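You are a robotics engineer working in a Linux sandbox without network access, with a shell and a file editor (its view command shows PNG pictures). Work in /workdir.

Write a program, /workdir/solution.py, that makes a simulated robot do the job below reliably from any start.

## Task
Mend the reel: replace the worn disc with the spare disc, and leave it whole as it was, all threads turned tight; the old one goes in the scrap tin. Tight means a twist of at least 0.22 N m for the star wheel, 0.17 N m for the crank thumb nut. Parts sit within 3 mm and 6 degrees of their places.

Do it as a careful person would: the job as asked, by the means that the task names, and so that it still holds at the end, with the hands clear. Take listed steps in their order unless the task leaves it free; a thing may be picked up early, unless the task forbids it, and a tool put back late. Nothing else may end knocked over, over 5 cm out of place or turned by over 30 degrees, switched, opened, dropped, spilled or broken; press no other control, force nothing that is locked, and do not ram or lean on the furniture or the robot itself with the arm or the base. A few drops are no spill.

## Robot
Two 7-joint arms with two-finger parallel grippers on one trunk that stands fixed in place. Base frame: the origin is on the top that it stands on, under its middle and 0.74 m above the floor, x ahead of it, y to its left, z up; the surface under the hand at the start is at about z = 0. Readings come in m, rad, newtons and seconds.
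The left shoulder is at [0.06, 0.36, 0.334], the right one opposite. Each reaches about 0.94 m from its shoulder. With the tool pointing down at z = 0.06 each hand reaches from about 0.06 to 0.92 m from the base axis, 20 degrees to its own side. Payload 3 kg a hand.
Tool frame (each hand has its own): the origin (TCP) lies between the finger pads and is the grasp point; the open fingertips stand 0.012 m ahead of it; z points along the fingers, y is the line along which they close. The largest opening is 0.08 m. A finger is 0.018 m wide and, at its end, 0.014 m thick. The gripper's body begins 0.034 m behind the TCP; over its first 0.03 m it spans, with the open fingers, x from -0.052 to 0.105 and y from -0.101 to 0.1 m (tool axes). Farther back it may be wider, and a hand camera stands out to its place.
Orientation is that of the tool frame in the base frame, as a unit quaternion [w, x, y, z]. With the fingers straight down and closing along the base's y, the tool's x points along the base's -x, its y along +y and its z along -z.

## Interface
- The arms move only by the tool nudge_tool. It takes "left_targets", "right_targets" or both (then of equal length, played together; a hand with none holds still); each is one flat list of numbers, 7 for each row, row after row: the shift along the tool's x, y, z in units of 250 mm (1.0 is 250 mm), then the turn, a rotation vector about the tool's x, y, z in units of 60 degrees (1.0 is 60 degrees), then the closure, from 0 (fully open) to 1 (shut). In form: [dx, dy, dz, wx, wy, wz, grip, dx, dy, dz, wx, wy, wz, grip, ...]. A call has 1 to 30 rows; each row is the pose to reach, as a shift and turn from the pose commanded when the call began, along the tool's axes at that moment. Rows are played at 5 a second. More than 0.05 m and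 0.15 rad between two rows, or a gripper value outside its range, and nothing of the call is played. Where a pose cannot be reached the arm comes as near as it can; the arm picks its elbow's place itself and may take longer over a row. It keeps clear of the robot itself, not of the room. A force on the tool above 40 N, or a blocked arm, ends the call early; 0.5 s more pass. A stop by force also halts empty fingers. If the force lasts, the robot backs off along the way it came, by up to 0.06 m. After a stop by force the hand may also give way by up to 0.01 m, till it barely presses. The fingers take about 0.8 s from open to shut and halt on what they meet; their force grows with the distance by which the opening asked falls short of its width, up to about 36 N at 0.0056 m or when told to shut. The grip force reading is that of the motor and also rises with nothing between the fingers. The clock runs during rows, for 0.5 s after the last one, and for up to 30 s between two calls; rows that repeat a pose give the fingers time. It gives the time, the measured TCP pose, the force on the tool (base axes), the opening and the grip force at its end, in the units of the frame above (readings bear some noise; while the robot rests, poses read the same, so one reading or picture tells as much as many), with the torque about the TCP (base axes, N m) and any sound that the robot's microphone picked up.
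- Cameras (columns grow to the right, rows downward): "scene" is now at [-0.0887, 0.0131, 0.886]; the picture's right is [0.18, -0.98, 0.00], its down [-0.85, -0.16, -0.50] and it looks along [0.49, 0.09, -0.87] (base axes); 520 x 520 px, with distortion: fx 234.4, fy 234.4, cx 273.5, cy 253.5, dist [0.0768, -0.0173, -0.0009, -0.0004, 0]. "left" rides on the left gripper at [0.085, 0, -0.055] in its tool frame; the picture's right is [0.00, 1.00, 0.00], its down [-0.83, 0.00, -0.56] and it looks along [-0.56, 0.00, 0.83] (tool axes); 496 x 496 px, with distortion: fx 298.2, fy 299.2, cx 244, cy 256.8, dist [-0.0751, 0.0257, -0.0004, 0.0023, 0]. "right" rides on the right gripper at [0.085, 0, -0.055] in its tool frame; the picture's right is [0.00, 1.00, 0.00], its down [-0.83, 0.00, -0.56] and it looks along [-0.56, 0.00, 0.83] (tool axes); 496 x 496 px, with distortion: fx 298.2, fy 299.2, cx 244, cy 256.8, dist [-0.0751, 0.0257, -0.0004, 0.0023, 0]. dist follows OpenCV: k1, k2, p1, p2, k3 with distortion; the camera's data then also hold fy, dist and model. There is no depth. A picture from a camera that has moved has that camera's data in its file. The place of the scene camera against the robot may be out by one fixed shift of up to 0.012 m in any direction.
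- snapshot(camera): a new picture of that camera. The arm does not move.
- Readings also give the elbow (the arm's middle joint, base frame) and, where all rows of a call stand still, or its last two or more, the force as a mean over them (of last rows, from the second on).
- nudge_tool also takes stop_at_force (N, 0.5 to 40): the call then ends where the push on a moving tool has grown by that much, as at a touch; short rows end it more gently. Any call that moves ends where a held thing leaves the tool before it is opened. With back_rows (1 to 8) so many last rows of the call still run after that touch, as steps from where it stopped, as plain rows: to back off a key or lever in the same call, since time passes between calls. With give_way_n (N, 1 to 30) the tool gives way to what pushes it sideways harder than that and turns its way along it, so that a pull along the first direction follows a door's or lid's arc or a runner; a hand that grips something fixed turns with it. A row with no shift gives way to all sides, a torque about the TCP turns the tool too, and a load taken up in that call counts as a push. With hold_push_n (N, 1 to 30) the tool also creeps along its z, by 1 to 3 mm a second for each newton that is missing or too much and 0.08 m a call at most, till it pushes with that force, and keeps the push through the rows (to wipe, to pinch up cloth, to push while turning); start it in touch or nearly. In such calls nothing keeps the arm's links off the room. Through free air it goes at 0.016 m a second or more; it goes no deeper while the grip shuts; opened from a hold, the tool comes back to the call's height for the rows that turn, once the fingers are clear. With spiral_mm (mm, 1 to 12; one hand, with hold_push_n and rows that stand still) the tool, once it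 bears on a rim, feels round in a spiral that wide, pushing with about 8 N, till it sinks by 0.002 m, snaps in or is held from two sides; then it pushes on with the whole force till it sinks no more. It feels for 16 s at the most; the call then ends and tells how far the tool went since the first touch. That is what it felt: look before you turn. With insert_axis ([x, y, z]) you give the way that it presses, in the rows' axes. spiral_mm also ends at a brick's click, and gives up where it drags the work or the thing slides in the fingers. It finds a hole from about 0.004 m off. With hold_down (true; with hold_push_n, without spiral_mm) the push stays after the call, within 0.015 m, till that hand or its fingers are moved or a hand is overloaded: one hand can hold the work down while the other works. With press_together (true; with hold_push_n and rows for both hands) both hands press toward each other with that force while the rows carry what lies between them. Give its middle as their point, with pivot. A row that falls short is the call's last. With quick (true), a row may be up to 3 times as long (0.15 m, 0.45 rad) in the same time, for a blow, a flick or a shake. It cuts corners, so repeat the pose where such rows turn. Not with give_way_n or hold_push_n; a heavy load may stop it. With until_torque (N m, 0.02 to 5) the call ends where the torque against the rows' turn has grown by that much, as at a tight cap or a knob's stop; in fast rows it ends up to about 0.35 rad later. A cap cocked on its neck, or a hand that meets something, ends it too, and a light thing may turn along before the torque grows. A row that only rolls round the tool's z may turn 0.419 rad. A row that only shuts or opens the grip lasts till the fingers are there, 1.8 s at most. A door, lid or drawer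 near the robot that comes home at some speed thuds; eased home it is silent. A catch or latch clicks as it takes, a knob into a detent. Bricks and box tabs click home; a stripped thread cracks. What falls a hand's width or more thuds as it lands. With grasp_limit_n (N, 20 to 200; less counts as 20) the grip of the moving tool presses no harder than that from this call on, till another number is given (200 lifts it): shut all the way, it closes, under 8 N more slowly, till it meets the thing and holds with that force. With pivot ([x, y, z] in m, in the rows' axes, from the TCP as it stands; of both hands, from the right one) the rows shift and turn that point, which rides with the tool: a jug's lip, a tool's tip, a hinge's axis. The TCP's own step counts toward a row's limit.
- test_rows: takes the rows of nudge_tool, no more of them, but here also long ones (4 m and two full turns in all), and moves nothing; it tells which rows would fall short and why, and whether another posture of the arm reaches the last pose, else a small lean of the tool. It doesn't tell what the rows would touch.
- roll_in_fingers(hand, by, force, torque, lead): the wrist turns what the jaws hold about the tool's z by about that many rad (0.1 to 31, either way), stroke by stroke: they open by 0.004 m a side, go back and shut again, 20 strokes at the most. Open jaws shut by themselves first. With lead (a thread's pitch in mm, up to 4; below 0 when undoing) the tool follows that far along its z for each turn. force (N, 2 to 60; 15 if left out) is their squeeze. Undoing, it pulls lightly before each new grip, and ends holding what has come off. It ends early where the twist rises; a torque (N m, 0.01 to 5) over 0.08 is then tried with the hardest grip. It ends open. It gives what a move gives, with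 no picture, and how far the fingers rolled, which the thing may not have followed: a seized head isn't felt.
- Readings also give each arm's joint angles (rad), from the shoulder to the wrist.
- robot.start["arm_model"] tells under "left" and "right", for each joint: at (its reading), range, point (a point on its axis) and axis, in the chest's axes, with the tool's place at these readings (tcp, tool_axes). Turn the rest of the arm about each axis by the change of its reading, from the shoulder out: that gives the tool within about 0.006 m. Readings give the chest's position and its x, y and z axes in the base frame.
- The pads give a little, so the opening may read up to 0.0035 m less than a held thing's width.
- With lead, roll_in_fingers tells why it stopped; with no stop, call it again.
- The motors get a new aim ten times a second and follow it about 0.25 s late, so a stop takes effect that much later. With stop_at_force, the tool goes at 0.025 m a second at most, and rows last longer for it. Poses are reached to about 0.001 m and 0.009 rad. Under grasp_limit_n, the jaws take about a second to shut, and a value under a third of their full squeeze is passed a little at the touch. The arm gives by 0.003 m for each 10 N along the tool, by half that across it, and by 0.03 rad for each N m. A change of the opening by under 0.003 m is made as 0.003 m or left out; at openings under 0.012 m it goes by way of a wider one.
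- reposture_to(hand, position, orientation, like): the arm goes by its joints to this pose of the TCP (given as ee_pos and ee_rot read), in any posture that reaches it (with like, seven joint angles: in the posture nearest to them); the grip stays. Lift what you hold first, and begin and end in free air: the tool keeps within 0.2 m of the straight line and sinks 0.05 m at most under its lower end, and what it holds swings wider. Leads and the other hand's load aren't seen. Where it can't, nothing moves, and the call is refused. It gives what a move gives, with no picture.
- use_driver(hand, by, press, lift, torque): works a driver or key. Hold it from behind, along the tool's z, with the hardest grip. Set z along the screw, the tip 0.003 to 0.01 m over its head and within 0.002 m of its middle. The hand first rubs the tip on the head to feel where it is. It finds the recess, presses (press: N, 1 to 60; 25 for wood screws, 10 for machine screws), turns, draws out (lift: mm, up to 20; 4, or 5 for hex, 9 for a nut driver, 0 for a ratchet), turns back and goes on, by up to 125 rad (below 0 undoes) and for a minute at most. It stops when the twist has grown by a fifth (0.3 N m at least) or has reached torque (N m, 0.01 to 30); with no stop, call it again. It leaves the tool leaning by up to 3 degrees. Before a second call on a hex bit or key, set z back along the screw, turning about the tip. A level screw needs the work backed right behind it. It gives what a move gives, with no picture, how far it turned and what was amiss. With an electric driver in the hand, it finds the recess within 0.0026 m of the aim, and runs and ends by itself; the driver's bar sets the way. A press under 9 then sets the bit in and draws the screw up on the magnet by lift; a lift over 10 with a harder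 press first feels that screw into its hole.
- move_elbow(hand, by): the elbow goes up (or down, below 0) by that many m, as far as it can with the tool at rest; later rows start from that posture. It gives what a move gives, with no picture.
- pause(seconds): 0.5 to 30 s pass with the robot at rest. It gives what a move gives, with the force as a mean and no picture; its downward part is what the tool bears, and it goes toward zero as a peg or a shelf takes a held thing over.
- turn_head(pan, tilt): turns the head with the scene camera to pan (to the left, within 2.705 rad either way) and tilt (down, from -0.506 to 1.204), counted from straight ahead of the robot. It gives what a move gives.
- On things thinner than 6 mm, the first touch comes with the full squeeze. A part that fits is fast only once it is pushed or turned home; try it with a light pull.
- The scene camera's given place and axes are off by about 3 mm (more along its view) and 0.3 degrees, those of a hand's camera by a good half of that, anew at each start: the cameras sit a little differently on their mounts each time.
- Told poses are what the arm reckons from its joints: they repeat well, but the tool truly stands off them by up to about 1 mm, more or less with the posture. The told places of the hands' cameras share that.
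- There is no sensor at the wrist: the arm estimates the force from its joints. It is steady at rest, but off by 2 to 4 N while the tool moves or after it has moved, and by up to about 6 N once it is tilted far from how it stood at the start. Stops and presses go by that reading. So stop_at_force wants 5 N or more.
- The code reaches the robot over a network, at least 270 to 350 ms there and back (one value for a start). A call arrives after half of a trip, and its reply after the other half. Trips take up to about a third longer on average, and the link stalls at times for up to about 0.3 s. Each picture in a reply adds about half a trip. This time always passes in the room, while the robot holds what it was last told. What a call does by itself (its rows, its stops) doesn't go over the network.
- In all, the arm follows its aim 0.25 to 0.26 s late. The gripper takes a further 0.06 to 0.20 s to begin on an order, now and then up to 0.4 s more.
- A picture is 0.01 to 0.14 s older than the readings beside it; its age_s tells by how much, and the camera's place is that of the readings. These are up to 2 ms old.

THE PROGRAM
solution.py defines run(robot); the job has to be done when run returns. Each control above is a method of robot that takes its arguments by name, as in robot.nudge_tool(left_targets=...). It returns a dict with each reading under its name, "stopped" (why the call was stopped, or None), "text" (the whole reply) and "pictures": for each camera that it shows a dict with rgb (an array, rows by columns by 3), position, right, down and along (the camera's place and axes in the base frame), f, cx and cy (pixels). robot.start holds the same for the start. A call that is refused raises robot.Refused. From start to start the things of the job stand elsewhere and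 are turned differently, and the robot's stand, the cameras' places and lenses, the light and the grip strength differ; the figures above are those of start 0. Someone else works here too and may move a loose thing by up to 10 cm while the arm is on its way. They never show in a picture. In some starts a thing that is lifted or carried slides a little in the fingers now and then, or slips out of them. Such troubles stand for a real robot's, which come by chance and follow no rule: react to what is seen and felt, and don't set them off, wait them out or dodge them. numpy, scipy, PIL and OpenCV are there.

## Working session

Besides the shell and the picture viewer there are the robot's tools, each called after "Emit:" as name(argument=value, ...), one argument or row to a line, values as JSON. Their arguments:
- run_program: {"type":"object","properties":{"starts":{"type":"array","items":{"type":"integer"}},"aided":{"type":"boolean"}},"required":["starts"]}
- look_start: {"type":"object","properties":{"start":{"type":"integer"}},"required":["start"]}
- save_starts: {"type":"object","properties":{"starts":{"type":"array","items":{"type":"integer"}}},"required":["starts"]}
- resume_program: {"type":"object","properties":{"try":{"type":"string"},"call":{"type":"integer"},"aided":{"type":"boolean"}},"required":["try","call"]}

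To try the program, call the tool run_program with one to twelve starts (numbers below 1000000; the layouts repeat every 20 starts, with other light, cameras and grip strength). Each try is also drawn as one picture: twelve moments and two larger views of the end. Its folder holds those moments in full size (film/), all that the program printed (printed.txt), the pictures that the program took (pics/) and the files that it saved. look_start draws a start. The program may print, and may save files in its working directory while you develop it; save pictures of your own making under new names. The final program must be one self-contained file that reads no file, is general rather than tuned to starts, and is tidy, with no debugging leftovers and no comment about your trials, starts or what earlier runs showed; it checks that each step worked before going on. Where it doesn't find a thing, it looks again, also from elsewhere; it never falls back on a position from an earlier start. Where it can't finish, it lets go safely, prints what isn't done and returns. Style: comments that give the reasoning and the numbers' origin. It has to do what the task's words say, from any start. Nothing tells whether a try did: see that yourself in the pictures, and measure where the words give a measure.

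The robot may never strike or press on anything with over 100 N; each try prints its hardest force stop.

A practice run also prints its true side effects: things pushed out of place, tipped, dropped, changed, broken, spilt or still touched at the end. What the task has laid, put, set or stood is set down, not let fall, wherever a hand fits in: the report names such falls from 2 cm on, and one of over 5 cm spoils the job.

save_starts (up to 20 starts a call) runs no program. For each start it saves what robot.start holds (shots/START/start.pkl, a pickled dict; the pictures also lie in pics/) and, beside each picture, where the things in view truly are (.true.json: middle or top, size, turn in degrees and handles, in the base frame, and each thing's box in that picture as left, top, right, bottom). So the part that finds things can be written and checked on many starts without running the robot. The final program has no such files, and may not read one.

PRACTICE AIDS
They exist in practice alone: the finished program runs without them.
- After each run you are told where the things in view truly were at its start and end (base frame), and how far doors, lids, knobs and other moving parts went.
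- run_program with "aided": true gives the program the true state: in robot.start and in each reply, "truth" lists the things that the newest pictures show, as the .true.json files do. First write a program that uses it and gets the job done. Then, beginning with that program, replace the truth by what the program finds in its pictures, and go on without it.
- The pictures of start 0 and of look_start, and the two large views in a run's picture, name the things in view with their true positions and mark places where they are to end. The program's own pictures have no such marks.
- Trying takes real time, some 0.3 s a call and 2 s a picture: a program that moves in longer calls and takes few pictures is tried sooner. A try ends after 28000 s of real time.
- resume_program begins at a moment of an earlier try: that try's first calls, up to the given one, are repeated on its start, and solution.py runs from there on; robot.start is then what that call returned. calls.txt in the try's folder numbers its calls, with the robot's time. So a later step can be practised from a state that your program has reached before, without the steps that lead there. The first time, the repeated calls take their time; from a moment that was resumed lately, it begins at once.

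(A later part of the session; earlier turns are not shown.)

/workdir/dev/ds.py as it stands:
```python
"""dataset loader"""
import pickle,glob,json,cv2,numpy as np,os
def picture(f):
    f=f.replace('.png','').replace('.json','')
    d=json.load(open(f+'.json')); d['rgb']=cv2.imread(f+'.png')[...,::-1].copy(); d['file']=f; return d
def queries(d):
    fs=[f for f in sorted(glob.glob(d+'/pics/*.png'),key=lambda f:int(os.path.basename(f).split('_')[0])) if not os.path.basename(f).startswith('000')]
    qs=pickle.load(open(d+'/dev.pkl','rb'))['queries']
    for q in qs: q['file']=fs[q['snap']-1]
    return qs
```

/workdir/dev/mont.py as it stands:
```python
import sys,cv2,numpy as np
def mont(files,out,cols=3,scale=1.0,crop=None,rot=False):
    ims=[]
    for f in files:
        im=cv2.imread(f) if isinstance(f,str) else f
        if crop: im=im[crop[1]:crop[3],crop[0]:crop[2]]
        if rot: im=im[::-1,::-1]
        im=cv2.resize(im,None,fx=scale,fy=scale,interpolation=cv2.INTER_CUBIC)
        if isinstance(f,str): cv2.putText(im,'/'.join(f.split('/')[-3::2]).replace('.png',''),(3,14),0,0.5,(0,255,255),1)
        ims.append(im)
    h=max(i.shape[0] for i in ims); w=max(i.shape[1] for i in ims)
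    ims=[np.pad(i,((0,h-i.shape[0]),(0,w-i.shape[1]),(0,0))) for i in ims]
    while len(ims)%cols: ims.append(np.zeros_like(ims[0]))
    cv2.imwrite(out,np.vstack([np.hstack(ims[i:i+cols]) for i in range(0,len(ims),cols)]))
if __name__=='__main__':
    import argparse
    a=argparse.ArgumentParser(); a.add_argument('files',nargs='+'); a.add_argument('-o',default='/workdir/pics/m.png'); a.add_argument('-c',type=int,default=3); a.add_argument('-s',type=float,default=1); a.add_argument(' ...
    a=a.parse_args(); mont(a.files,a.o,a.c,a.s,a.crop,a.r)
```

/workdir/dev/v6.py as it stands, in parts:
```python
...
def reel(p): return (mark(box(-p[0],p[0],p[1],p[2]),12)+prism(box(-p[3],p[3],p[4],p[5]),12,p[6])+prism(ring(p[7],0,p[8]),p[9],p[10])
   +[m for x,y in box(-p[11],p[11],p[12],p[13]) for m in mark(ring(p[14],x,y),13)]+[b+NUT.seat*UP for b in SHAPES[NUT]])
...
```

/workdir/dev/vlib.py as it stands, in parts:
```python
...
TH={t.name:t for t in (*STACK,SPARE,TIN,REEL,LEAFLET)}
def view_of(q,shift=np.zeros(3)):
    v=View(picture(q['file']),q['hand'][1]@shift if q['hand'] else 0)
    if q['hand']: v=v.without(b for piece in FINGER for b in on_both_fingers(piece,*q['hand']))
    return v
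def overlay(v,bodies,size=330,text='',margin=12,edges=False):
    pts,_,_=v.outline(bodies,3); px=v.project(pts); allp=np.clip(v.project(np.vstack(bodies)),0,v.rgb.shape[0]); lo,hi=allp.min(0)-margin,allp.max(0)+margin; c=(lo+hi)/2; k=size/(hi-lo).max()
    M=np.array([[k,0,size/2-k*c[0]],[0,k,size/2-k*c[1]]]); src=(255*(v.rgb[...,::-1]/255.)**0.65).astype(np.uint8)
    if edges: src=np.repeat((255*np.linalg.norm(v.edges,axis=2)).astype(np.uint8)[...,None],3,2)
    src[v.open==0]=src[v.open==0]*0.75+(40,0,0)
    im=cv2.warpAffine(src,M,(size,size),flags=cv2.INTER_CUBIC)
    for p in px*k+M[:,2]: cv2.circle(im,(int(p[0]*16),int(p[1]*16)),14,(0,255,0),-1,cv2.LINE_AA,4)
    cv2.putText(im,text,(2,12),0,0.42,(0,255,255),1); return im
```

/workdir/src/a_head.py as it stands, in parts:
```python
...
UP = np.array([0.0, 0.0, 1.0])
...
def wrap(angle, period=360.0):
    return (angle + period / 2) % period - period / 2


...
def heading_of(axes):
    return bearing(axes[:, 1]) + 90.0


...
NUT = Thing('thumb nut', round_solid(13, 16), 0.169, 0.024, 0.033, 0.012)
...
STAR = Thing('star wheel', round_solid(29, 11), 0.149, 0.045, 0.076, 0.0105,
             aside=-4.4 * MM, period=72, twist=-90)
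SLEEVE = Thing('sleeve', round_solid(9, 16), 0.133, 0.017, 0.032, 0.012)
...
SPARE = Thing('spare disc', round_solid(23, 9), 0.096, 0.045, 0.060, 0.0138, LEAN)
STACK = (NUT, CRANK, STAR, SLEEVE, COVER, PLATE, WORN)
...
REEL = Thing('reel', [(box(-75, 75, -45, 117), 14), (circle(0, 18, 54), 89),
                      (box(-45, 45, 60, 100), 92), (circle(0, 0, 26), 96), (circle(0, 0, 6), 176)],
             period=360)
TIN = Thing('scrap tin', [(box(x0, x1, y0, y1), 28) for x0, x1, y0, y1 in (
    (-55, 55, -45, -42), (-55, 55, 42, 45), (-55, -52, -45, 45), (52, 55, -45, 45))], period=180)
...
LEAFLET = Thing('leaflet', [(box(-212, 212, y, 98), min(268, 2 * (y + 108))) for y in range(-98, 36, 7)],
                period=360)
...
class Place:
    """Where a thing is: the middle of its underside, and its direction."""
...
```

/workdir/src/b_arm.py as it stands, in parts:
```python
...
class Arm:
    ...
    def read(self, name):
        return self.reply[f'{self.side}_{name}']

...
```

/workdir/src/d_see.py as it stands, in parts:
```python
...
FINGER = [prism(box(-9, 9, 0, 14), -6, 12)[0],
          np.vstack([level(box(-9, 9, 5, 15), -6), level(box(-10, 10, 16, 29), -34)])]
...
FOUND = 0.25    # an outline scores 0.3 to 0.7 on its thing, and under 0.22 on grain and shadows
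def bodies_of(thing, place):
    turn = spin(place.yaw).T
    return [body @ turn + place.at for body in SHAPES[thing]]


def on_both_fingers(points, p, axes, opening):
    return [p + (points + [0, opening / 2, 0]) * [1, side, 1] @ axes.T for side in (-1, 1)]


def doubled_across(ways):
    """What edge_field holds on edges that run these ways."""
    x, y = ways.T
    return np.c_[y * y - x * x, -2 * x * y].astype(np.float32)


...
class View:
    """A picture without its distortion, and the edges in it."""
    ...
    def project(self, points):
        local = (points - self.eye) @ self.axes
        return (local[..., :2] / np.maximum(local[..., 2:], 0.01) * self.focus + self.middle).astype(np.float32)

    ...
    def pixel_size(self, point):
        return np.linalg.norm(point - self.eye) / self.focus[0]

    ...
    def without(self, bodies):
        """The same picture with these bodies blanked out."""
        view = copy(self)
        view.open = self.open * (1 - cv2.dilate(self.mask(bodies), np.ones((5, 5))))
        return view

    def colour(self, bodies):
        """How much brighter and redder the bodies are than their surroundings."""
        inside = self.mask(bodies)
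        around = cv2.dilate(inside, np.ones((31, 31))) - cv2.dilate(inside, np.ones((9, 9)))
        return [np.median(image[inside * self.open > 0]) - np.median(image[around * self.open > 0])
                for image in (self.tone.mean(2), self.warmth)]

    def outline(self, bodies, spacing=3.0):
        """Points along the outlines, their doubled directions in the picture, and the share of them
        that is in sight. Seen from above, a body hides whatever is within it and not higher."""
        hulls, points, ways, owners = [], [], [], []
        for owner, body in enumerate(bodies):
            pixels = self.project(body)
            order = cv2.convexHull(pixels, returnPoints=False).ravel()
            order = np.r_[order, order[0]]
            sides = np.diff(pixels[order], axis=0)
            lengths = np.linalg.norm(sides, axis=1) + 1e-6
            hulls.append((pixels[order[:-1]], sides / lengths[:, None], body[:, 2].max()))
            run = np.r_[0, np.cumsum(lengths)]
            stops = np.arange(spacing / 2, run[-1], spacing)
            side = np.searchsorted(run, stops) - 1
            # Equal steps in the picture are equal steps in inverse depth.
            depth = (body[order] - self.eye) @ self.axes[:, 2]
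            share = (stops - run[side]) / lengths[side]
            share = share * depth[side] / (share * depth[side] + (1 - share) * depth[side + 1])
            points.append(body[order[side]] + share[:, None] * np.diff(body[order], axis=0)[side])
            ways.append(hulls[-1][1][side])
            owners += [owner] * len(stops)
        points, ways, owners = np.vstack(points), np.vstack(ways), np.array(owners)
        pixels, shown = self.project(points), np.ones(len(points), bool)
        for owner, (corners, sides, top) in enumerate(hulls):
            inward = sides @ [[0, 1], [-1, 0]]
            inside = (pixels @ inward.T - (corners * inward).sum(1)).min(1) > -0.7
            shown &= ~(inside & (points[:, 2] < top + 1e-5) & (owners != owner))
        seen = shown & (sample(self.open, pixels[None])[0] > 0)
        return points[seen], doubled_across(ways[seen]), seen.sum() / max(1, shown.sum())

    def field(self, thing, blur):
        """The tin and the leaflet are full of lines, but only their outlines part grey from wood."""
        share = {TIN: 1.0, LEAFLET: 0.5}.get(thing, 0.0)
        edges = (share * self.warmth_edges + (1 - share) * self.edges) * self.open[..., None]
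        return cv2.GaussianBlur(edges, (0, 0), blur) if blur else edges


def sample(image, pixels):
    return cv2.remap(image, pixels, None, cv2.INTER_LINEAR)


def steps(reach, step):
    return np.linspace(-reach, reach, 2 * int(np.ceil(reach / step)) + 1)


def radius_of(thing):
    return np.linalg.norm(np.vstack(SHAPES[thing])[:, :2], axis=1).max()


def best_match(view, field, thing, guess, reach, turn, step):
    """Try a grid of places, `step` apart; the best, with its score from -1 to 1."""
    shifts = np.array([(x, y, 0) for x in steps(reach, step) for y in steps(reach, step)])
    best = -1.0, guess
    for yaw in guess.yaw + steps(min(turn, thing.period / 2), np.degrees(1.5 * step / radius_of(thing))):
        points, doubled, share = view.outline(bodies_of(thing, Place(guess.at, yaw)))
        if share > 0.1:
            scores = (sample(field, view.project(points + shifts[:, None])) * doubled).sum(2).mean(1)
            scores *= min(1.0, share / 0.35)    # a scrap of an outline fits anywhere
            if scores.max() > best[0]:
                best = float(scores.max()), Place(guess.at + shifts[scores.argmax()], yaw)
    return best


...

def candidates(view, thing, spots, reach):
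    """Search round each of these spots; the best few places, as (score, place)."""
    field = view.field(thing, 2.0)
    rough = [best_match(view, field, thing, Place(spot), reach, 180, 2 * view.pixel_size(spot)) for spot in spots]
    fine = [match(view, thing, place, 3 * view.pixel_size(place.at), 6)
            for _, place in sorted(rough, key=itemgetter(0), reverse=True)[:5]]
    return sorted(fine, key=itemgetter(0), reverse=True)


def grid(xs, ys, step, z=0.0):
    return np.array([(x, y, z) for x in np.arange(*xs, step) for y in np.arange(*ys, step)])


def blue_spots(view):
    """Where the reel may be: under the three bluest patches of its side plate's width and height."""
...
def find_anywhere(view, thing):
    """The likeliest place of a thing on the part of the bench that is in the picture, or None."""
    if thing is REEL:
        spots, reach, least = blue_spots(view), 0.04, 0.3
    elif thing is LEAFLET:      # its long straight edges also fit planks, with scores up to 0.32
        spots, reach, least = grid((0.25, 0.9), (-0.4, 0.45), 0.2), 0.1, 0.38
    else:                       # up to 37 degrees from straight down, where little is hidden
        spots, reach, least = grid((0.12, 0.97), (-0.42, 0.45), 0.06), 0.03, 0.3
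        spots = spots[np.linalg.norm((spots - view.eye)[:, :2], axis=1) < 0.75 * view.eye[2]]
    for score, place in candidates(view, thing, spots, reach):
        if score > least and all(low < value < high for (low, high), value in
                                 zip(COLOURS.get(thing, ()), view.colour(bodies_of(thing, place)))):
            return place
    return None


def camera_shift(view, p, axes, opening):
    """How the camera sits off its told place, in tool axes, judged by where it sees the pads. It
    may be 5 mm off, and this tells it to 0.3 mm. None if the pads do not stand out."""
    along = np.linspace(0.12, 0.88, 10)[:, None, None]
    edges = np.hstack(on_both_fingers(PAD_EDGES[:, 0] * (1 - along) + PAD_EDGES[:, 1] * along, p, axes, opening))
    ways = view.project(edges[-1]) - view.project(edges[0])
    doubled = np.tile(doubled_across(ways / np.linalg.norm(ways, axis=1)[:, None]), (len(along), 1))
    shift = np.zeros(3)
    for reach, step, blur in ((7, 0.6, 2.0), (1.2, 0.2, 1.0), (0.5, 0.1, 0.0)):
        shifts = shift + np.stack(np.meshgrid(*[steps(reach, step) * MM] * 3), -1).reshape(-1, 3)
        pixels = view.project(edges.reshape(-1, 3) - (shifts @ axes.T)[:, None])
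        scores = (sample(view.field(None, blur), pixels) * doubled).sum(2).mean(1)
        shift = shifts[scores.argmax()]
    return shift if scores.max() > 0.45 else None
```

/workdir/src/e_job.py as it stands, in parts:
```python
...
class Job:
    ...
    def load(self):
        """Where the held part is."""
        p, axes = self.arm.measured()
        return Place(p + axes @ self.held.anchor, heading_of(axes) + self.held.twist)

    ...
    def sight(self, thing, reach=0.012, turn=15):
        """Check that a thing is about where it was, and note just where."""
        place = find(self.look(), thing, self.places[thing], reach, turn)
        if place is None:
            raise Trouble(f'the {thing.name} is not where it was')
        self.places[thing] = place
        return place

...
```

```bash
cd /workdir && cat > dev/v11.py <<'EOF'
from vlib import *
import time
np.set_printoptions(suppress=True)
for i in range(20):
    st=pickle.load(open(f'/workdir/shots/{i}/start.pkl','rb'))
    T={t['name']:t for f in glob.glob(f'/workdir/shots/{i}/pics/*.true.json') for t in json.load(open(f))['things']}
    w,x,y,z=st['right_ee_rot']; hand=(np.array(st['right_ee_pos']),Rotation.from_quat([x,y,z,w]).as_matrix(),st['right_opening'])
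    sh=camera_shift(View(st['pictures']['right']),*hand)
    v=View(st['pictures']['right'],hand[1]@sh).without(b for piece in FINGER for b in on_both_fingers(piece,*hand))
    c=T['drag cover']; reel=Place(np.array(c['centre'])*[1,1,0],c['yaw'])
    t0=time.time(); L=find_anywhere(View(st['pictures']['scene']),LEAFLET); t1=time.time()
    v=v.without(bodies_of(REEL,reel)+bodies_of(LEAFLET,L)+[b for p in STACK for b in bodies_of(p,Place(reel.at+p.seat*UP,reel.yaw))])
    out=[f'{i} {t1-t0:.0f}s']
    for th,n in((TIN,'troll scrap'),(SPARE,'spare disc'),(NUT,0),(SLEEVE,0),(STAR,0)):
        spots=grid((0.12, 0.97), (-0.42, 0.45), 0.06); spots = spots[np.linalg.norm((spots - v.eye)[:, :2], axis=1) < 0.75 * v.eye[2]]
        t=(T.get(n) or T.get('scrap tin')) if n else None; c=np.array(t.get('centre',t.get('top')))*[1,1,0] if t else np.zeros(3)
        C=candidates(v,th,spots,0.03); tr=[s for s,p in C if np.linalg.norm(p.at-c)<0.015]; fa=[(s,p) for s,p in C if np.linalg.norm(p.at-c)>=0.015]
        out.append(f"{th.name[:6]} true {max(tr) if tr else 0:.2f} false {fa[0][0]:.2f} {np.round(v.colour(bodies_of(th,fa[0][1])),1)}")
    print(' | '.join(out))
EOF
python dev/v11.py
```

```text
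0 7s | scrap  true 0.65 false 0.61 [-0.4 -0. ] | spare  true 0.00 false 0.40 [-0.2 -0. ] | thumb  true 0.00 false 0.32 [ 0.6 -0.1] | sleeve true 0.00 false 0.26 [-0.2 -0.2] | star w true 0.00 false 0.36 [-0.2 -0.1]
1 9s | scrap  true 0.00 false 0.46 [-0.5  0.1] | spare  true 0.54 false 0.33 [-0.3  0. ] | thumb  true 0.00 false 0.35 [-0.3  0. ] | sleeve true 0.00 false 0.33 [-0.2 -0. ] | star w true 0.00 false 0.24 [-0.2 -0. ]
2 8s | scrap  true 0.74 false 0.22 [ 0. -0.] | spare  true 0.62 false 0.27 [-0.1 -0. ] | thumb  true 0.00 false 0.35 [-0.2 -0. ] | sleeve true 0.00 false 0.26 [-0.2 -0. ] | star w true 0.00 false 0.17 [-0.1 -0. ]
3 9s | scrap  true 0.00 false 0.72 [ 0.2 -0.2] | spare  true 0.00 false 0.23 [ 0.3 -0.3] | thumb  true 0.00 false 0.39 [ 0.3 -0.3] | sleeve true 0.00 false 0.30 [ 0.3 -0.3] | star w true 0.00 false 0.15 [ 0. -0.]
4 5s | scrap  true 0.00 false 0.54 [-0.6  0.2] | spare  true 0.53 false 0.30 [-0.3  0. ] | thumb  true 0.00 false 0.42 [-0.5  0.1] | sleeve true 0.00 false 0.20 [-0.1  0. ] | star w true 0.00 false 0.27 [-0.2  0. ]
5 5s | scrap  true 0.64 false 0.58 [ 0.1 -0.3] | spare  true 0.00 false 0.27 [-0.  -0.1] | thumb  true 0.00 false 0.40 [ 0.3 -0.2] | sleeve true 0.00 false 0.21 [ 0.4 -0.1] | star w true 0.00 false 0.25 [-1.   0.1]
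6 10s | scrap  true 0.56 false 0.37 [-0.1  0. ] | spare  true 0.56 false 0.29 [-0.1 -0. ] | thumb  true 0.00 false 0.34 [-0. -0.] | sleeve true 0.00 false 0.22 [-0.2 -0.2] | star w true 0.00 false 0.15 [-0.1 -0. ]
7 12s | scrap  true 0.00 false 0.56 [ 0.  -0.2] | spare  true 0.00 false 0.16 [ 0.  -0.2] | thumb  true 0.00 false 0.30 [-0.2  0. ] | sleeve true 0.00 false 0.25 [-0.2  0. ] | star w true 0.00 false 0.13 [-0.1  0. ]
8 4s | scrap  true 0.00 false 0.67 [ 0.3 -0.3] | spare  true 0.00 false 0.32 [ 0.  -0.2] | thumb  true 0.00 false 0.47 [ 0.6 -0.4] | sleeve true 0.00 false 0.26 [ 0.6 -0.4] | star w true 0.00 false 0.25 [-0.3  0. ]
9 5s | scrap  true 0.00 false 0.32 [-0.1  0.2] | spare  true 0.00 false 0.18 [-0.1 -0. ] | thumb  true 0.00 false 0.28 [-0. -0.] | sleeve true 0.00 false 0.24 [-0.  0.] | star w true 0.00 false 0.19 [-0.  0.]
10 5s | scrap  true 0.00 false 0.60 [ 0.2 -0.2] | spare  true 0.00 false 0.18 [-0.1 -0. ] | thumb  true 0.00 false 0.22 [-0. -0.] | sleeve true 0.00 false 0.25 [-0.3  0. ] | star w true 0.00 false 0.13 [-0.1 -0. ]
11 8s | scrap  true 0.00 false 0.62 [ 0.  -0.2] | spare  true 0.00 false 0.42 [-0.3 -0. ] | thumb  true 0.00 false 0.38 [ 0.1 -0.3] | sleeve true 0.00 false 0.16 [ 0.1 -0.3] | star w true 0.00 false 0.15 [ 0.  -0.2]
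12 11s | scrap  true 0.00 false 0.68 [ 0.  -0.3] | spare  true 0.65 false 0.30 [-0.2 -0.2] | thumb  true 0.00 false 0.37 [-0.3  0.1] | sleeve true 0.00 false 0.25 [-0.5  0. ] | star w true 0.00 false 0.24 [-0.4  0. ]
13 4s | scrap  true 0.73 false 0.63 [-0.2 -0.2] | spare  true 0.00 false 0.33 [-0.2 -0. ] | thumb  true 0.00 false 0.34 [ 0.4 -0.2] | sleeve true 0.00 false 0.23 [-0.7  0.1] | star w true 0.00 false 0.20 [-0.  -0.2]
14 4s | scrap  true 0.00 false 0.56 [-0.3  0. ] | spare  true 0.53 false 0.33 [-0.2  0. ] | thumb  true 0.00 false 0.44 [-0.1  0. ] | sleeve true 0.00 false 0.24 [0.2 0. ] | star w true 0.00 false 0.15 [-0.1 -0. ]
15 6s | scrap  true 0.56 false 0.40 [-0.2  0. ] | spare  true 0.55 false 0.28 [-0.4  0.1] | thumb  true 0.00 false 0.30 [ 0.4 -0.4] | sleeve true 0.00 false 0.23 [-0. -0.] | star w true 0.00 false 0.15 [-0.5  0. ]
16 9s | scrap  true 0.75 false 0.42 [-0.2 -0.2] | spare  true 0.00 false 0.28 [-0.2 -0. ] | thumb  true 0.00 false 0.41 [ 0.8 -0.3] | sleeve true 0.00 false 0.27 [ 0.7 -0.3] | star w true 0.00 false 0.16 [-0.2  0. ]
17 9s | scrap  true 0.00 false 0.50 [-0.2  0. ] | spare  true 0.56 false 0.29 [-0.2 -0. ] | thumb  true 0.00 false 0.35 [0.2 0. ] | sleeve true 0.00 false 0.28 [0.2 0. ] | star w true 0.00 false 0.16 [-0.1 -0. ]
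18 3s | scrap  true 0.00 false 0.29 [-0.2 -0. ] | spare  true 0.00 false 0.27 [-0.2 -0. ] | thumb  true 0.00 false 0.29 [-0.2 -0. ] | sleeve true 0.00 false 0.28 [-0.2 -0. ] | star w true 0.00 false 0.22 [-0.2  0. ]
19 8s | scrap  true 0.00 false 0.31 [-0.3  0.1] | spare  true 0.00 false 0.35 [-0.2 -0. ] | thumb  true 0.00 false 0.40 [-0.3 -0. ] | sleeve true 0.00 false 0.37 [-0.2 -0. ] | star w true 0.00 false 0.17 [-0.2 -0. ]
```

```bash
cd /workdir && cp src/d_see.py /tmp/d_see_old.py && cat > dev/v12.py <<'EOF'
from v9 import *
import time
R=defaultdict(list); t0=time.time()
for d in sh:
    for q in queries(d):
        if q['kind']!='near' or not q['true'] or q['thing'] in('reel',): continue
        th=TH[q['thing']]; v=view_of(q,sh[d]); g=Place(*q['guess']); t=Place(*q['true'])
        held=q['held'] and q['held'][0]==q['thing']
        if q['held'] and not held:
            n,a,tw,_=q['held']; p,ax,_=q['hand']; v=v.without(bodies_of(TH[n],Place(p+ax@a,heading_of(ax)+tw)))
        if np.linalg.norm(v.eye-g.at)>0.25: continue
        s,pl=match(v,th,g,q['reach'],q['turn'])
        R[th.name,'held' if held else 'reel' if g.at[2]>.05 else 'bench'].append([s,np.linalg.norm((pl.at-t.at)[:2])*1e3,abs(wrap(pl.yaw-t.yaw,th.period or 1e-9))])
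for k in sorted(R): A=np.array(R[k]); print(k,len(A),'score',np.percentile(A[:,0],[0,50]).round(2),'err',np.percentile(A[:,1],[50,90,100]).round(1),'yaw',A[:,2].max().round(1))
print(time.time()-t0)
EOF
cd dev && python v12.py > /tmp/old.txt; cd .. && python - <<'EOF'
s=open('src/d_see.py').read()
s=s.replace('''        """Points along the outlines, their doubled directions in the picture, and the share of them
        that is in sight. Seen from above, a body hides whatever is within it and not higher."""''','''        """Points along the outlines, and their doubled directions in the picture. Seen from above,
        a body hides whatever is within it and not higher."""''')
s=s.replace('''        seen = shown & (sample(self.open, pixels[None])[0] > 0)
        return points[seen], doubled_across(ways[seen]), seen.sum() / max(1, shown.sum())
''','''        return points[shown], doubled_across(ways[shown])
''')
s=s.replace('''        """The tin and the leaflet are full of lines, but only their outlines part grey from wood."""
        share = {TIN: 1.0, LEAFLET: 0.5}.get(thing, 0.0)
        edges = (share * self.warmth_edges + (1 - share) * self.edges) * self.open[..., None]
        return cv2.GaussianBlur(edges, (0, 0), blur) if blur else edges
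''','''        """The edges to match a thing against, and as a third layer what is in sight. The tin and
        the leaflet are full of lines, but only their outlines part grey from wood."""
        share = {TIN: 1.0, LEAFLET: 0.5}.get(thing, 0.0)
        edges = (share * self.warmth_edges + (1 - share) * self.edges) * self.open[..., None]
        field = np.dstack([edges, self.open])
        return cv2.GaussianBlur(field, (0, 0), blur) if blur else field
''')
a=s.index('def best_match'); b=s.index('def grid(')
s=s[:a]+'''def agreement(field, pixels, doubled, needed):
    """For each row of pixels, how well the edges there run the right way, from -1 to 1. A scrap of
    an outline fits anywhere, so the score falls off if less than the share `needed` is in sight."""
    found = sample(field, pixels)
    return (found[..., :2] * doubled).sum((1, 2)) / np.maximum(found[..., 2].sum(1), needed * len(doubled))


def best_match(view, field, thing, guess, reach, turn, step, needed):
    """Try a grid of places, `step` apart; the best, with its score."""
    shifts = np.array([(x, y, 0) for x in steps(reach, step) for y in steps(reach, step)])
    best = -1.0, guess
    for yaw in guess.yaw + steps(min(turn, thing.period / 2), np.degrees(1.5 * step / radius_of(thing))):
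        points, doubled = view.outline(bodies_of(thing, Place(guess.at, yaw)))
        scores = agreement(field, view.project(points + shifts[:, None]), doubled, needed)
        if scores.max() > best[0]:
            best = float(scores.max()), Place(guess.at + shifts[scores.argmax()], yaw)
    return best


def match(view, thing, guess, reach, turn, needed=0.35):
    """From coarse to fine, each pass within a step and a half of the one before."""
    for blur in (2.0, 1.0, 0.0):
        step = max(blur, 0.3) * view.pixel_size(guess.at)
        score, guess = best_match(view, view.field(thing, blur), thing, guess, reach, turn, step, needed)
        reach, turn = 1.5 * step, np.degrees(2 * step / radius_of(thing))
    return score, guess


def find(view, thing, guess, reach, turn, least=FOUND):
    """The thing's place within `reach` and `turn` of a guess, or None."""
    score, place = match(view, thing, guess, reach, turn)
    return place if score > least else None


def candidates(view, thing, spots, reach, needed):
    """Search round each of these spots; the best few places, as (score, place)."""
    field = view.field(thing, 2.0)
    rough = [best_match(view, field, thing, Place(spot), reach, 180, 2 * view.pixel_size(spot), needed)
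             for spot in spots]
    fine = [match(view, thing, place, 3 * view.pixel_size(place.at), 6, needed)
            for _, place in sorted(rough, key=itemgetter(0), reverse=True)[:5]]
    return sorted(fine, key=itemgetter(0), reverse=True)


'''+s[b:]
s=s.replace("spots, reach, least = blue_spots(view), 0.04, 0.3","spots, reach, needed, least = blue_spots(view), 0.04, 0.9, 0.3")
s=s.replace("spots, reach, least = grid((0.25, 0.9), (-0.4, 0.45), 0.2), 0.1, 0.38","spots, reach, needed, least = grid((0.25, 0.9), (-0.4, 0.45), 0.2), 0.1, 0.9, 0.38")
s=s.replace("spots, reach, least = grid((0.12, 0.97), (-0.42, 0.45), 0.06), 0.03, 0.3","spots, reach, needed, least = grid((0.12, 0.97), (-0.42, 0.45), 0.06), 0.03, 0.9, 0.3")
s=s.replace("candidates(view, thing, spots, reach):\n        if","candidates(view, thing, spots, reach, needed):\n        if")
s=s.replace("scores = (sample(view.field(None, blur), pixels) * doubled).sum(2).mean(1)","scores = agreement(view.field(None, blur), pixels, doubled, 1.0)")
open('src/d_see.py','w').write(s)
v=open('dev/vlib.py').read().replace('pts,_,_=v.outline','pts,_=v.outline'); open('dev/vlib.py','w').write(v)
EOF
cd dev && python v12.py > /tmp/new.txt; paste -d'\n' /tmp/old.txt /tmp/new.txt; sed -i 's/candidates(v,th,spots,0.03)/candidates(v,th,spots,0.03,1.0)/; s/out=\[f.{i} {t1-t0:.0f}s.\]/TL=T.get("leaflet"); out=[f"{i} {t1-t0:.0f}s {np.linalg.norm((L.at-TL['"'"'centre'"'"'])[:2])*1e3 if TL else -1:.0f}"]/' v11.py && python v11.py
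```

```text
('cover', 'bench') 12 score [0.61 0.67] err [0.4 0.8 0.9] yaw 0.0
('cover', 'bench') 12 score [0.61 0.67] err [0.4 0.8 0.9] yaw 0.0
('cover', 'held') 12 score [0.51 0.59] err [0.6 1.1 1.3] yaw 0.0
('cover', 'held') 12 score [0.51 0.59] err [0.6 1.1 1.3] yaw 0.0
('cover', 'reel') 4 score [0.36 0.41] err [0.9 1.2 1.3] yaw 0.0
('cover', 'reel') 4 score [0.36 0.41] err [0.9 1.2 1.3] yaw 0.0
('crank', 'bench') 12 score [0.35 0.55] err [0.7 1.2 1.4] yaw 0.6
('crank', 'bench') 12 score [0.35 0.55] err [0.7 1.2 1.4] yaw 0.6
('crank', 'held') 12 score [0.28 0.41] err [0.6 1.2 1.2] yaw 0.3
('crank', 'held') 12 score [0.29 0.41] err [0.6 1.1 1.2] yaw 0.3
('crank', 'reel') 4 score [0.5  0.51] err [0.7 1.1 1.1] yaw 0.2
('crank', 'reel') 4 score [0.5  0.51] err [0.7 1.1 1.1] yaw 0.2
('pressure plate', 'bench') 15 score [0.61 0.68] err [0.9 1.3 1.3] yaw 0.0
('pressure plate', 'bench') 15 score [0.61 0.68] err [0.9 1.3 1.3] yaw 0.0
('pressure plate', 'held') 14 score [0.48 0.66] err [0.7 1.2 1.2] yaw 0.0
('pressure plate', 'held') 14 score [0.48 0.66] err [0.7 1.2 1.2] yaw 0.0
('pressure plate', 'reel') 4 score [0.55 0.56] err [1.  1.1 1.1] yaw 0.0
('pressure plate', 'reel') 4 score [0.55 0.56] err [1.  1.1 1.1] yaw 0.0
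('scrap tin', 'bench') 12 score [0.46 0.52] err [0.8 1.5 1.7] yaw 2.0
('scrap tin', 'bench') 12 score [0.46 0.52] err [0.9 1.5 1.7] yaw 2.0
('sleeve', 'bench') 12 score [0.55 0.62] err [0.8 0.9 1.1] yaw 0.0
('sleeve', 'bench') 12 score [0.55 0.62] err [0.8 0.9 1.1] yaw 0.0
('sleeve', 'held') 12 score [0.46 0.59] err [0.7 1.2 1.5] yaw 0.0
('sleeve', 'held') 12 score [0.46 0.59] err [0.7 1.2 1.5] yaw 0.0
('sleeve', 'reel') 4 score [0.37 0.43] err [0.7 1.1 1.3] yaw 0.0
('sleeve', 'reel') 4 score [0.37 0.43] err [0.7 1.1 1.3] yaw 0.0
('spare disc', 'bench') 11 score [0.34 0.71] err [0.7 1.  1.2] yaw 0.0
('spare disc', 'bench') 11 score [0.34 0.71] err [0.7 1.  1.2] yaw 0.0
('spare disc', 'held') 9 score [0.38 0.64] err [0.6 0.9 1. ] yaw 0.0
('spare disc', 'held') 9 score [0.39 0.64] err [0.6 0.9 1. ] yaw 0.0
('spare disc', 'reel') 4 score [0.41 0.42] err [1.4 1.5 1.5] yaw 0.0
('spare disc', 'reel') 4 score [0.41 0.42] err [1.4 1.5 1.5] yaw 0.0
('star wheel', 'bench') 12 score [0.33 0.35] err [0.8 1.7 1.9] yaw 0.8
('star wheel', 'bench') 12 score [0.33 0.35] err [0.8 1.7 1.9] yaw 0.8
('star wheel', 'held') 12 score [0.36 0.43] err [0.7 1.2 1.3] yaw 0.8
('star wheel', 'held') 12 score [0.36 0.44] err [0.7 1.2 1.3] yaw 0.7
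('star wheel', 'reel') 8 score [0.38 0.48] err [0.5 1.  1.3] yaw 0.9
('star wheel', 'reel') 8 score [0.38 0.48] err [0.5 1.  1.3] yaw 0.9
('thumb nut', 'bench') 12 score [0.55 0.67] err [0.4 1.8 1.9] yaw 0.0
('thumb nut', 'bench') 12 score [0.55 0.67] err [0.4 1.8 1.8] yaw 0.0
('thumb nut', 'held') 12 score [0.55 0.63] err [0.6 1.2 1.9] yaw 0.0
('thumb nut', 'held') 12 score [0.56 0.63] err [0.6 1.1 1.9] yaw 0.0
('thumb nut', 'reel') 4 score [0.5  0.52] err [0.5 0.7 0.9] yaw 0.0
('thumb nut', 'reel') 4 score [0.5  0.52] err [0.5 0.7 0.9] yaw 0.0
('worn disc', 'bench') 13 score [0.55 0.68] err [0.6 0.7 1. ] yaw 0.0
('worn disc', 'bench') 13 score [0.55 0.68] err [0.6 0.7 1. ] yaw 0.0
('worn disc', 'held') 7 score [0.47 0.55] err [0.3 1.  1.1] yaw 0.0
('worn disc', 'held') 7 score [0.47 0.55] err [0.3 1.  1.1] yaw 0.0
20.49165678024292
24.846928596496582
0 8s 5 | scrap  true 0.36 false 0.26 [-0.4 -0. ] | spare  true 0.00 false 0.19 [ 0.4 -0.1] | thumb  true 0.00 false 0.32 [ 0.6 -0.1] | sleeve true 0.00 false 0.20 [ 0.3 -0.2] | star w true 0.00 false 0.15 [-0.2 -0.2]
1 10s 8 | scrap  true 0.00 false 0.23 [-0.4  0.1] | spare  true 0.54 false 0.24 [-0.2 -0.2] | thumb  true 0.00 false 0.32 [0.2 0. ] | sleeve true 0.00 false 0.19 [0.2 0. ] | star w true 0.00 false 0.17 [-0.1 -0. ]
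2 9s 4 | scrap  true 0.74 false 0.16 [ 0. -0.] | spare  true 0.62 false 0.22 [-0.3 -0.4] | thumb  true 0.00 false 0.26 [0.2 0. ] | sleeve true 0.00 false 0.22 [0.2 0. ] | star w true 0.00 false 0.14 [-0.1 -0. ]
3 8s 6 | scrap  true 0.00 false 0.37 [ 0.2 -0.2] | spare  true 0.00 false 0.16 [-0.1 -0. ] | thumb  true 0.00 false 0.24 [0.1 0. ] | sleeve true 0.00 false 0.24 [-0.  0.] | star w true 0.00 false 0.12 [-0.2  0.1]
4 5s 21 | scrap  true 0.00 false 0.25 [-0.6  0.2] | spare  true 0.53 false 0.26 [-0.2 -0.1] | thumb  true 0.00 false 0.29 [0.2 0. ] | sleeve true 0.00 false 0.19 [0.2 0. ] | star w true 0.00 false 0.15 [-0.1 -0. ]
5 5s 17 | scrap  true 0.31 false 0.36 [ 0.1 -0.2] | spare  true 0.00 false 0.25 [ 0.4 -0.3] | thumb  true 0.00 false 0.31 [ 0.4 -0.1] | sleeve true 0.00 false 0.21 [ 0.4 -0.1] | star w true 0.00 false 0.16 [-1.   0.1]
6 8s 9 | scrap  true 0.56 false 0.16 [-0.1 -0. ] | spare  true 0.56 false 0.24 [-0.2 -0.2] | thumb  true 0.00 false 0.29 [0.2 0.1] | sleeve true 0.00 false 0.22 [-0.2 -0.2] | star w true 0.00 false 0.16 [-0.1 -0.1]
7 11s 11 | scrap  true 0.00 false 0.31 [-0.2  0.1] | spare  true 0.00 false 0.15 [-0.1 -0. ] | thumb  true 0.00 false 0.23 [-0.1  0. ] | sleeve true 0.00 false 0.25 [-0.2  0. ] | star w true 0.00 false 0.13 [-0.1  0. ]
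8 4s 10 | scrap  true 0.00 false 0.24 [ 0.3 -0.3] | spare  true 0.00 false 0.15 [ 0.  -0.4] | thumb  true 0.00 false 0.26 [ 0.6 -0.4] | sleeve true 0.00 false 0.23 [ 0.6 -0.4] | star w true 0.00 false 0.12 [ 0. -0.]
9 4s 3 | scrap  true 0.00 false 0.32 [-0.1  0.2] | spare  true 0.00 false 0.18 [-0.1 -0. ] | thumb  true 0.00 false 0.28 [-0. -0.] | sleeve true 0.00 false 0.21 [-0.3  0. ] | star w true 0.00 false 0.12 [-0. -0.]
10 5s 11 | scrap  true 0.00 false 0.28 [-0.  -0.1] | spare  true 0.00 false 0.18 [-0.1 -0. ] | thumb  true 0.00 false 0.22 [-0. -0.] | sleeve true 0.00 false 0.25 [-0.3  0. ] | star w true 0.00 false 0.13 [-0.1 -0. ]
11 7s -1 | scrap  true 0.00 false 0.32 [ 0.  -0.2] | spare  true 0.00 false 0.19 [-0.  -0.1] | thumb  true 0.00 false 0.31 [-0.1 -0. ] | sleeve true 0.00 false 0.18 [-0.2 -0. ] | star w true 0.00 false 0.11 [-0.2 -0. ]
12 8s 17 | scrap  true 0.00 false 0.36 [ 0.  -0.3] | spare  true 0.58 false 0.18 [-0.2 -0.2] | thumb  true 0.00 false 0.26 [0.1 0.1] | sleeve true 0.00 false 0.19 [0.1 0. ] | star w true 0.00 false 0.12 [-0.2  0. ]
13 3s 10 | scrap  true 0.29 false 0.26 [-0.2 -0.2] | spare  true 0.00 false 0.23 [ 0.4 -0.4] | thumb  true 0.00 false 0.30 [ 0.4 -0.2] | sleeve true 0.00 false 0.20 [ 0.3 -0.2] | star w true 0.00 false 0.13 [-0.1 -0.2]
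14 4s 9 | scrap  true 0.00 false 0.27 [-0.3  0.1] | spare  true 0.53 false 0.13 [-0.2  0. ] | thumb  true 0.00 false 0.30 [0.2 0. ] | sleeve true 0.00 false 0.24 [0.2 0. ] | star w true 0.00 false 0.12 [-0. -0.]
15 7s 8 | scrap  true 0.53 false 0.21 [-0.  0.] | spare  true 0.55 false 0.20 [ 0.1 -0.2] | thumb  true 0.00 false 0.30 [ 0.4 -0.4] | sleeve true 0.00 false 0.19 [0.2 0.1] | star w true 0.00 false 0.15 [-0.2 -0.5]
16 10s 6 | scrap  true 0.28 false 0.29 [-0.1 -0.1] | spare  true 0.00 false 0.17 [ 0.6 -0.3] | thumb  true 0.00 false 0.29 [ 0.5 -0.1] | sleeve true 0.00 false 0.22 [ 0.5 -0.1] | star w true 0.00 false 0.14 [-0.1 -0.2]
17 11s 4 | scrap  true 0.00 false 0.23 [-0.2  0. ] | spare  true 0.56 false 0.15 [-0.2 -0. ] | thumb  true 0.00 false 0.35 [0.2 0. ] | sleeve true 0.00 false 0.28 [0.2 0. ] | star w true 0.00 false 0.13 [-0. -0.]
18 4s 4 | scrap  true 0.00 false 0.19 [ 0. -0.] | spare  true 0.00 false 0.14 [-0.2 -0. ] | thumb  true 0.00 false 0.22 [-0. -0.] | sleeve true 0.00 false 0.26 [-0. -0.] | star w true 0.00 false 0.11 [-0.  0.]
19 10s 5 | scrap  true 0.00 false 0.28 [-0.1 -0.1] | spare  true 0.00 false 0.15 [-0.1 -0. ] | thumb  true 0.00 false 0.23 [-0.1 -0. ] | sleeve true 0.00 false 0.23 [-0.  0.] | star w true 0.00 false 0.10 [-0.  0.]
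```

```bash
cd /workdir && sed -n '/^def agreement/,$p' src/d_see.py
```

```text
def agreement(field, pixels, doubled, needed):
    """For each row of pixels, how well the edges there run the right way, from -1 to 1. A scrap of
    an outline fits anywhere, so the score falls off if less than the share `needed` is in sight."""
    found = sample(field, pixels)
    return (found[..., :2] * doubled).sum((1, 2)) / np.maximum(found[..., 2].sum(1), needed * len(doubled))


def best_match(view, field, thing, guess, reach, turn, step, needed):
    """Try a grid of places, `step` apart; the best, with its score."""
    shifts = np.array([(x, y, 0) for x in steps(reach, step) for y in steps(reach, step)])
    best = -1.0, guess
    for yaw in guess.yaw + steps(min(turn, thing.period / 2), np.degrees(1.5 * step / radius_of(thing))):
        points, doubled = view.outline(bodies_of(thing, Place(guess.at, yaw)))
        scores = agreement(field, view.project(points + shifts[:, None]), doubled, needed)
        if scores.max() > best[0]:
            best = float(scores.max()), Place(guess.at + shifts[scores.argmax()], yaw)
    return best


def match(view, thing, guess, reach, turn, needed=0.35):
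    """From coarse to fine, each pass within a step and a half of the one before."""
    for blur in (2.0, 1.0, 0.0):
        step = max(blur, 0.3) * view.pixel_size(guess.at)
        score, guess = best_match(view, view.field(thing, blur), thing, guess, reach, turn, step, needed)
        reach, turn = 1.5 * step, np.degrees(2 * step / radius_of(thing))
    return score, guess


def find(view, thing, guess, reach, turn, least=FOUND):
    """The thing's place within `reach` and `turn` of a guess, or None."""
    score, place = match(view, thing, guess, reach, turn)
    return place if score > least else None


def candidates(view, thing, spots, reach, needed):
    """Search round each of these spots; the best few places, as (score, place)."""
    field = view.field(thing, 2.0)
    rough = [best_match(view, field, thing, Place(spot), reach, 180, 2 * view.pixel_size(spot), needed)
             for spot in spots]
    fine = [match(view, thing, place, 3 * view.pixel_size(place.at), 6, needed)
            for _, place in sorted(rough, key=itemgetter(0), reverse=True)[:5]]
    return sorted(fine, key=itemgetter(0), reverse=True)


def grid(xs, ys, step, z=0.0):
    return np.array([(x, y, z) for x in np.arange(*xs, step) for y in np.arange(*ys, step)])


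def blue_spots(view):
    """Where the reel may be: under the three bluest patches of its side plate's width and height."""
    spots = grid((0.14, 0.9375), (-0.45, 0.46), 0.005, 0.089).reshape(160, -1, 3)
    pixels = view.project(spots)
    blue = (np.median(view.warmth) - sample(view.warmth, pixels)) * sample(view.open, pixels)
    blue = cv2.blur(blue, (12, 12))
    for _ in range(3):
        best = spots.reshape(-1, 3)[blue.argmax()]
        yield best * [1, 1, 0]
        blue[np.linalg.norm(spots - best, axis=2) < 0.12] = -1


def find_anywhere(view, thing):
    """The likeliest place of a thing on the part of the bench that is in the picture, or None."""
    if thing is REEL:
        spots, reach, needed, least = blue_spots(view), 0.04, 0.9, 0.3
    elif thing is LEAFLET:      # its long straight edges also fit planks, with scores up to 0.32
        spots, reach, needed, least = grid((0.25, 0.9), (-0.4, 0.45), 0.2), 0.1, 0.9, 0.38
    else:                       # up to 37 degrees from straight down, where little is hidden
        spots, reach, needed, least = grid((0.12, 0.97), (-0.42, 0.45), 0.06), 0.03, 0.9, 0.3
        spots = spots[np.linalg.norm((spots - view.eye)[:, :2], axis=1) < 0.75 * view.eye[2]]
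    for score, place in candidates(view, thing, spots, reach, needed):
        if score > least and all(low < value < high for (low, high), value in
                                 zip(COLOURS.get(thing, ()), view.colour(bodies_of(thing, place)))):
            return place
    return None


def camera_shift(view, p, axes, opening):
    """How the camera sits off its told place, in tool axes, judged by where it sees the pads. It
    may be 5 mm off, and this tells it to 0.3 mm. None if the pads do not stand out."""
    along = np.linspace(0.12, 0.88, 10)[:, None, None]
    edges = np.hstack(on_both_fingers(PAD_EDGES[:, 0] * (1 - along) + PAD_EDGES[:, 1] * along, p, axes, opening))
    ways = view.project(edges[-1]) - view.project(edges[0])
    doubled = np.tile(doubled_across(ways / np.linalg.norm(ways, axis=1)[:, None]), (len(along), 1))
    shift = np.zeros(3)
    for reach, step, blur in ((7, 0.6, 2.0), (1.2, 0.2, 1.0), (0.5, 0.1, 0.0)):
        shifts = shift + np.stack(np.meshgrid(*[steps(reach, step) * MM] * 3), -1).reshape(-1, 3)
        pixels = view.project(edges.reshape(-1, 3) - (shifts @ axes.T)[:, None])
        scores = agreement(view.field(None, blur), pixels, doubled, 1.0)
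        shift = shifts[scores.argmax()]
    return shift if scores.max() > 0.45 else None
```

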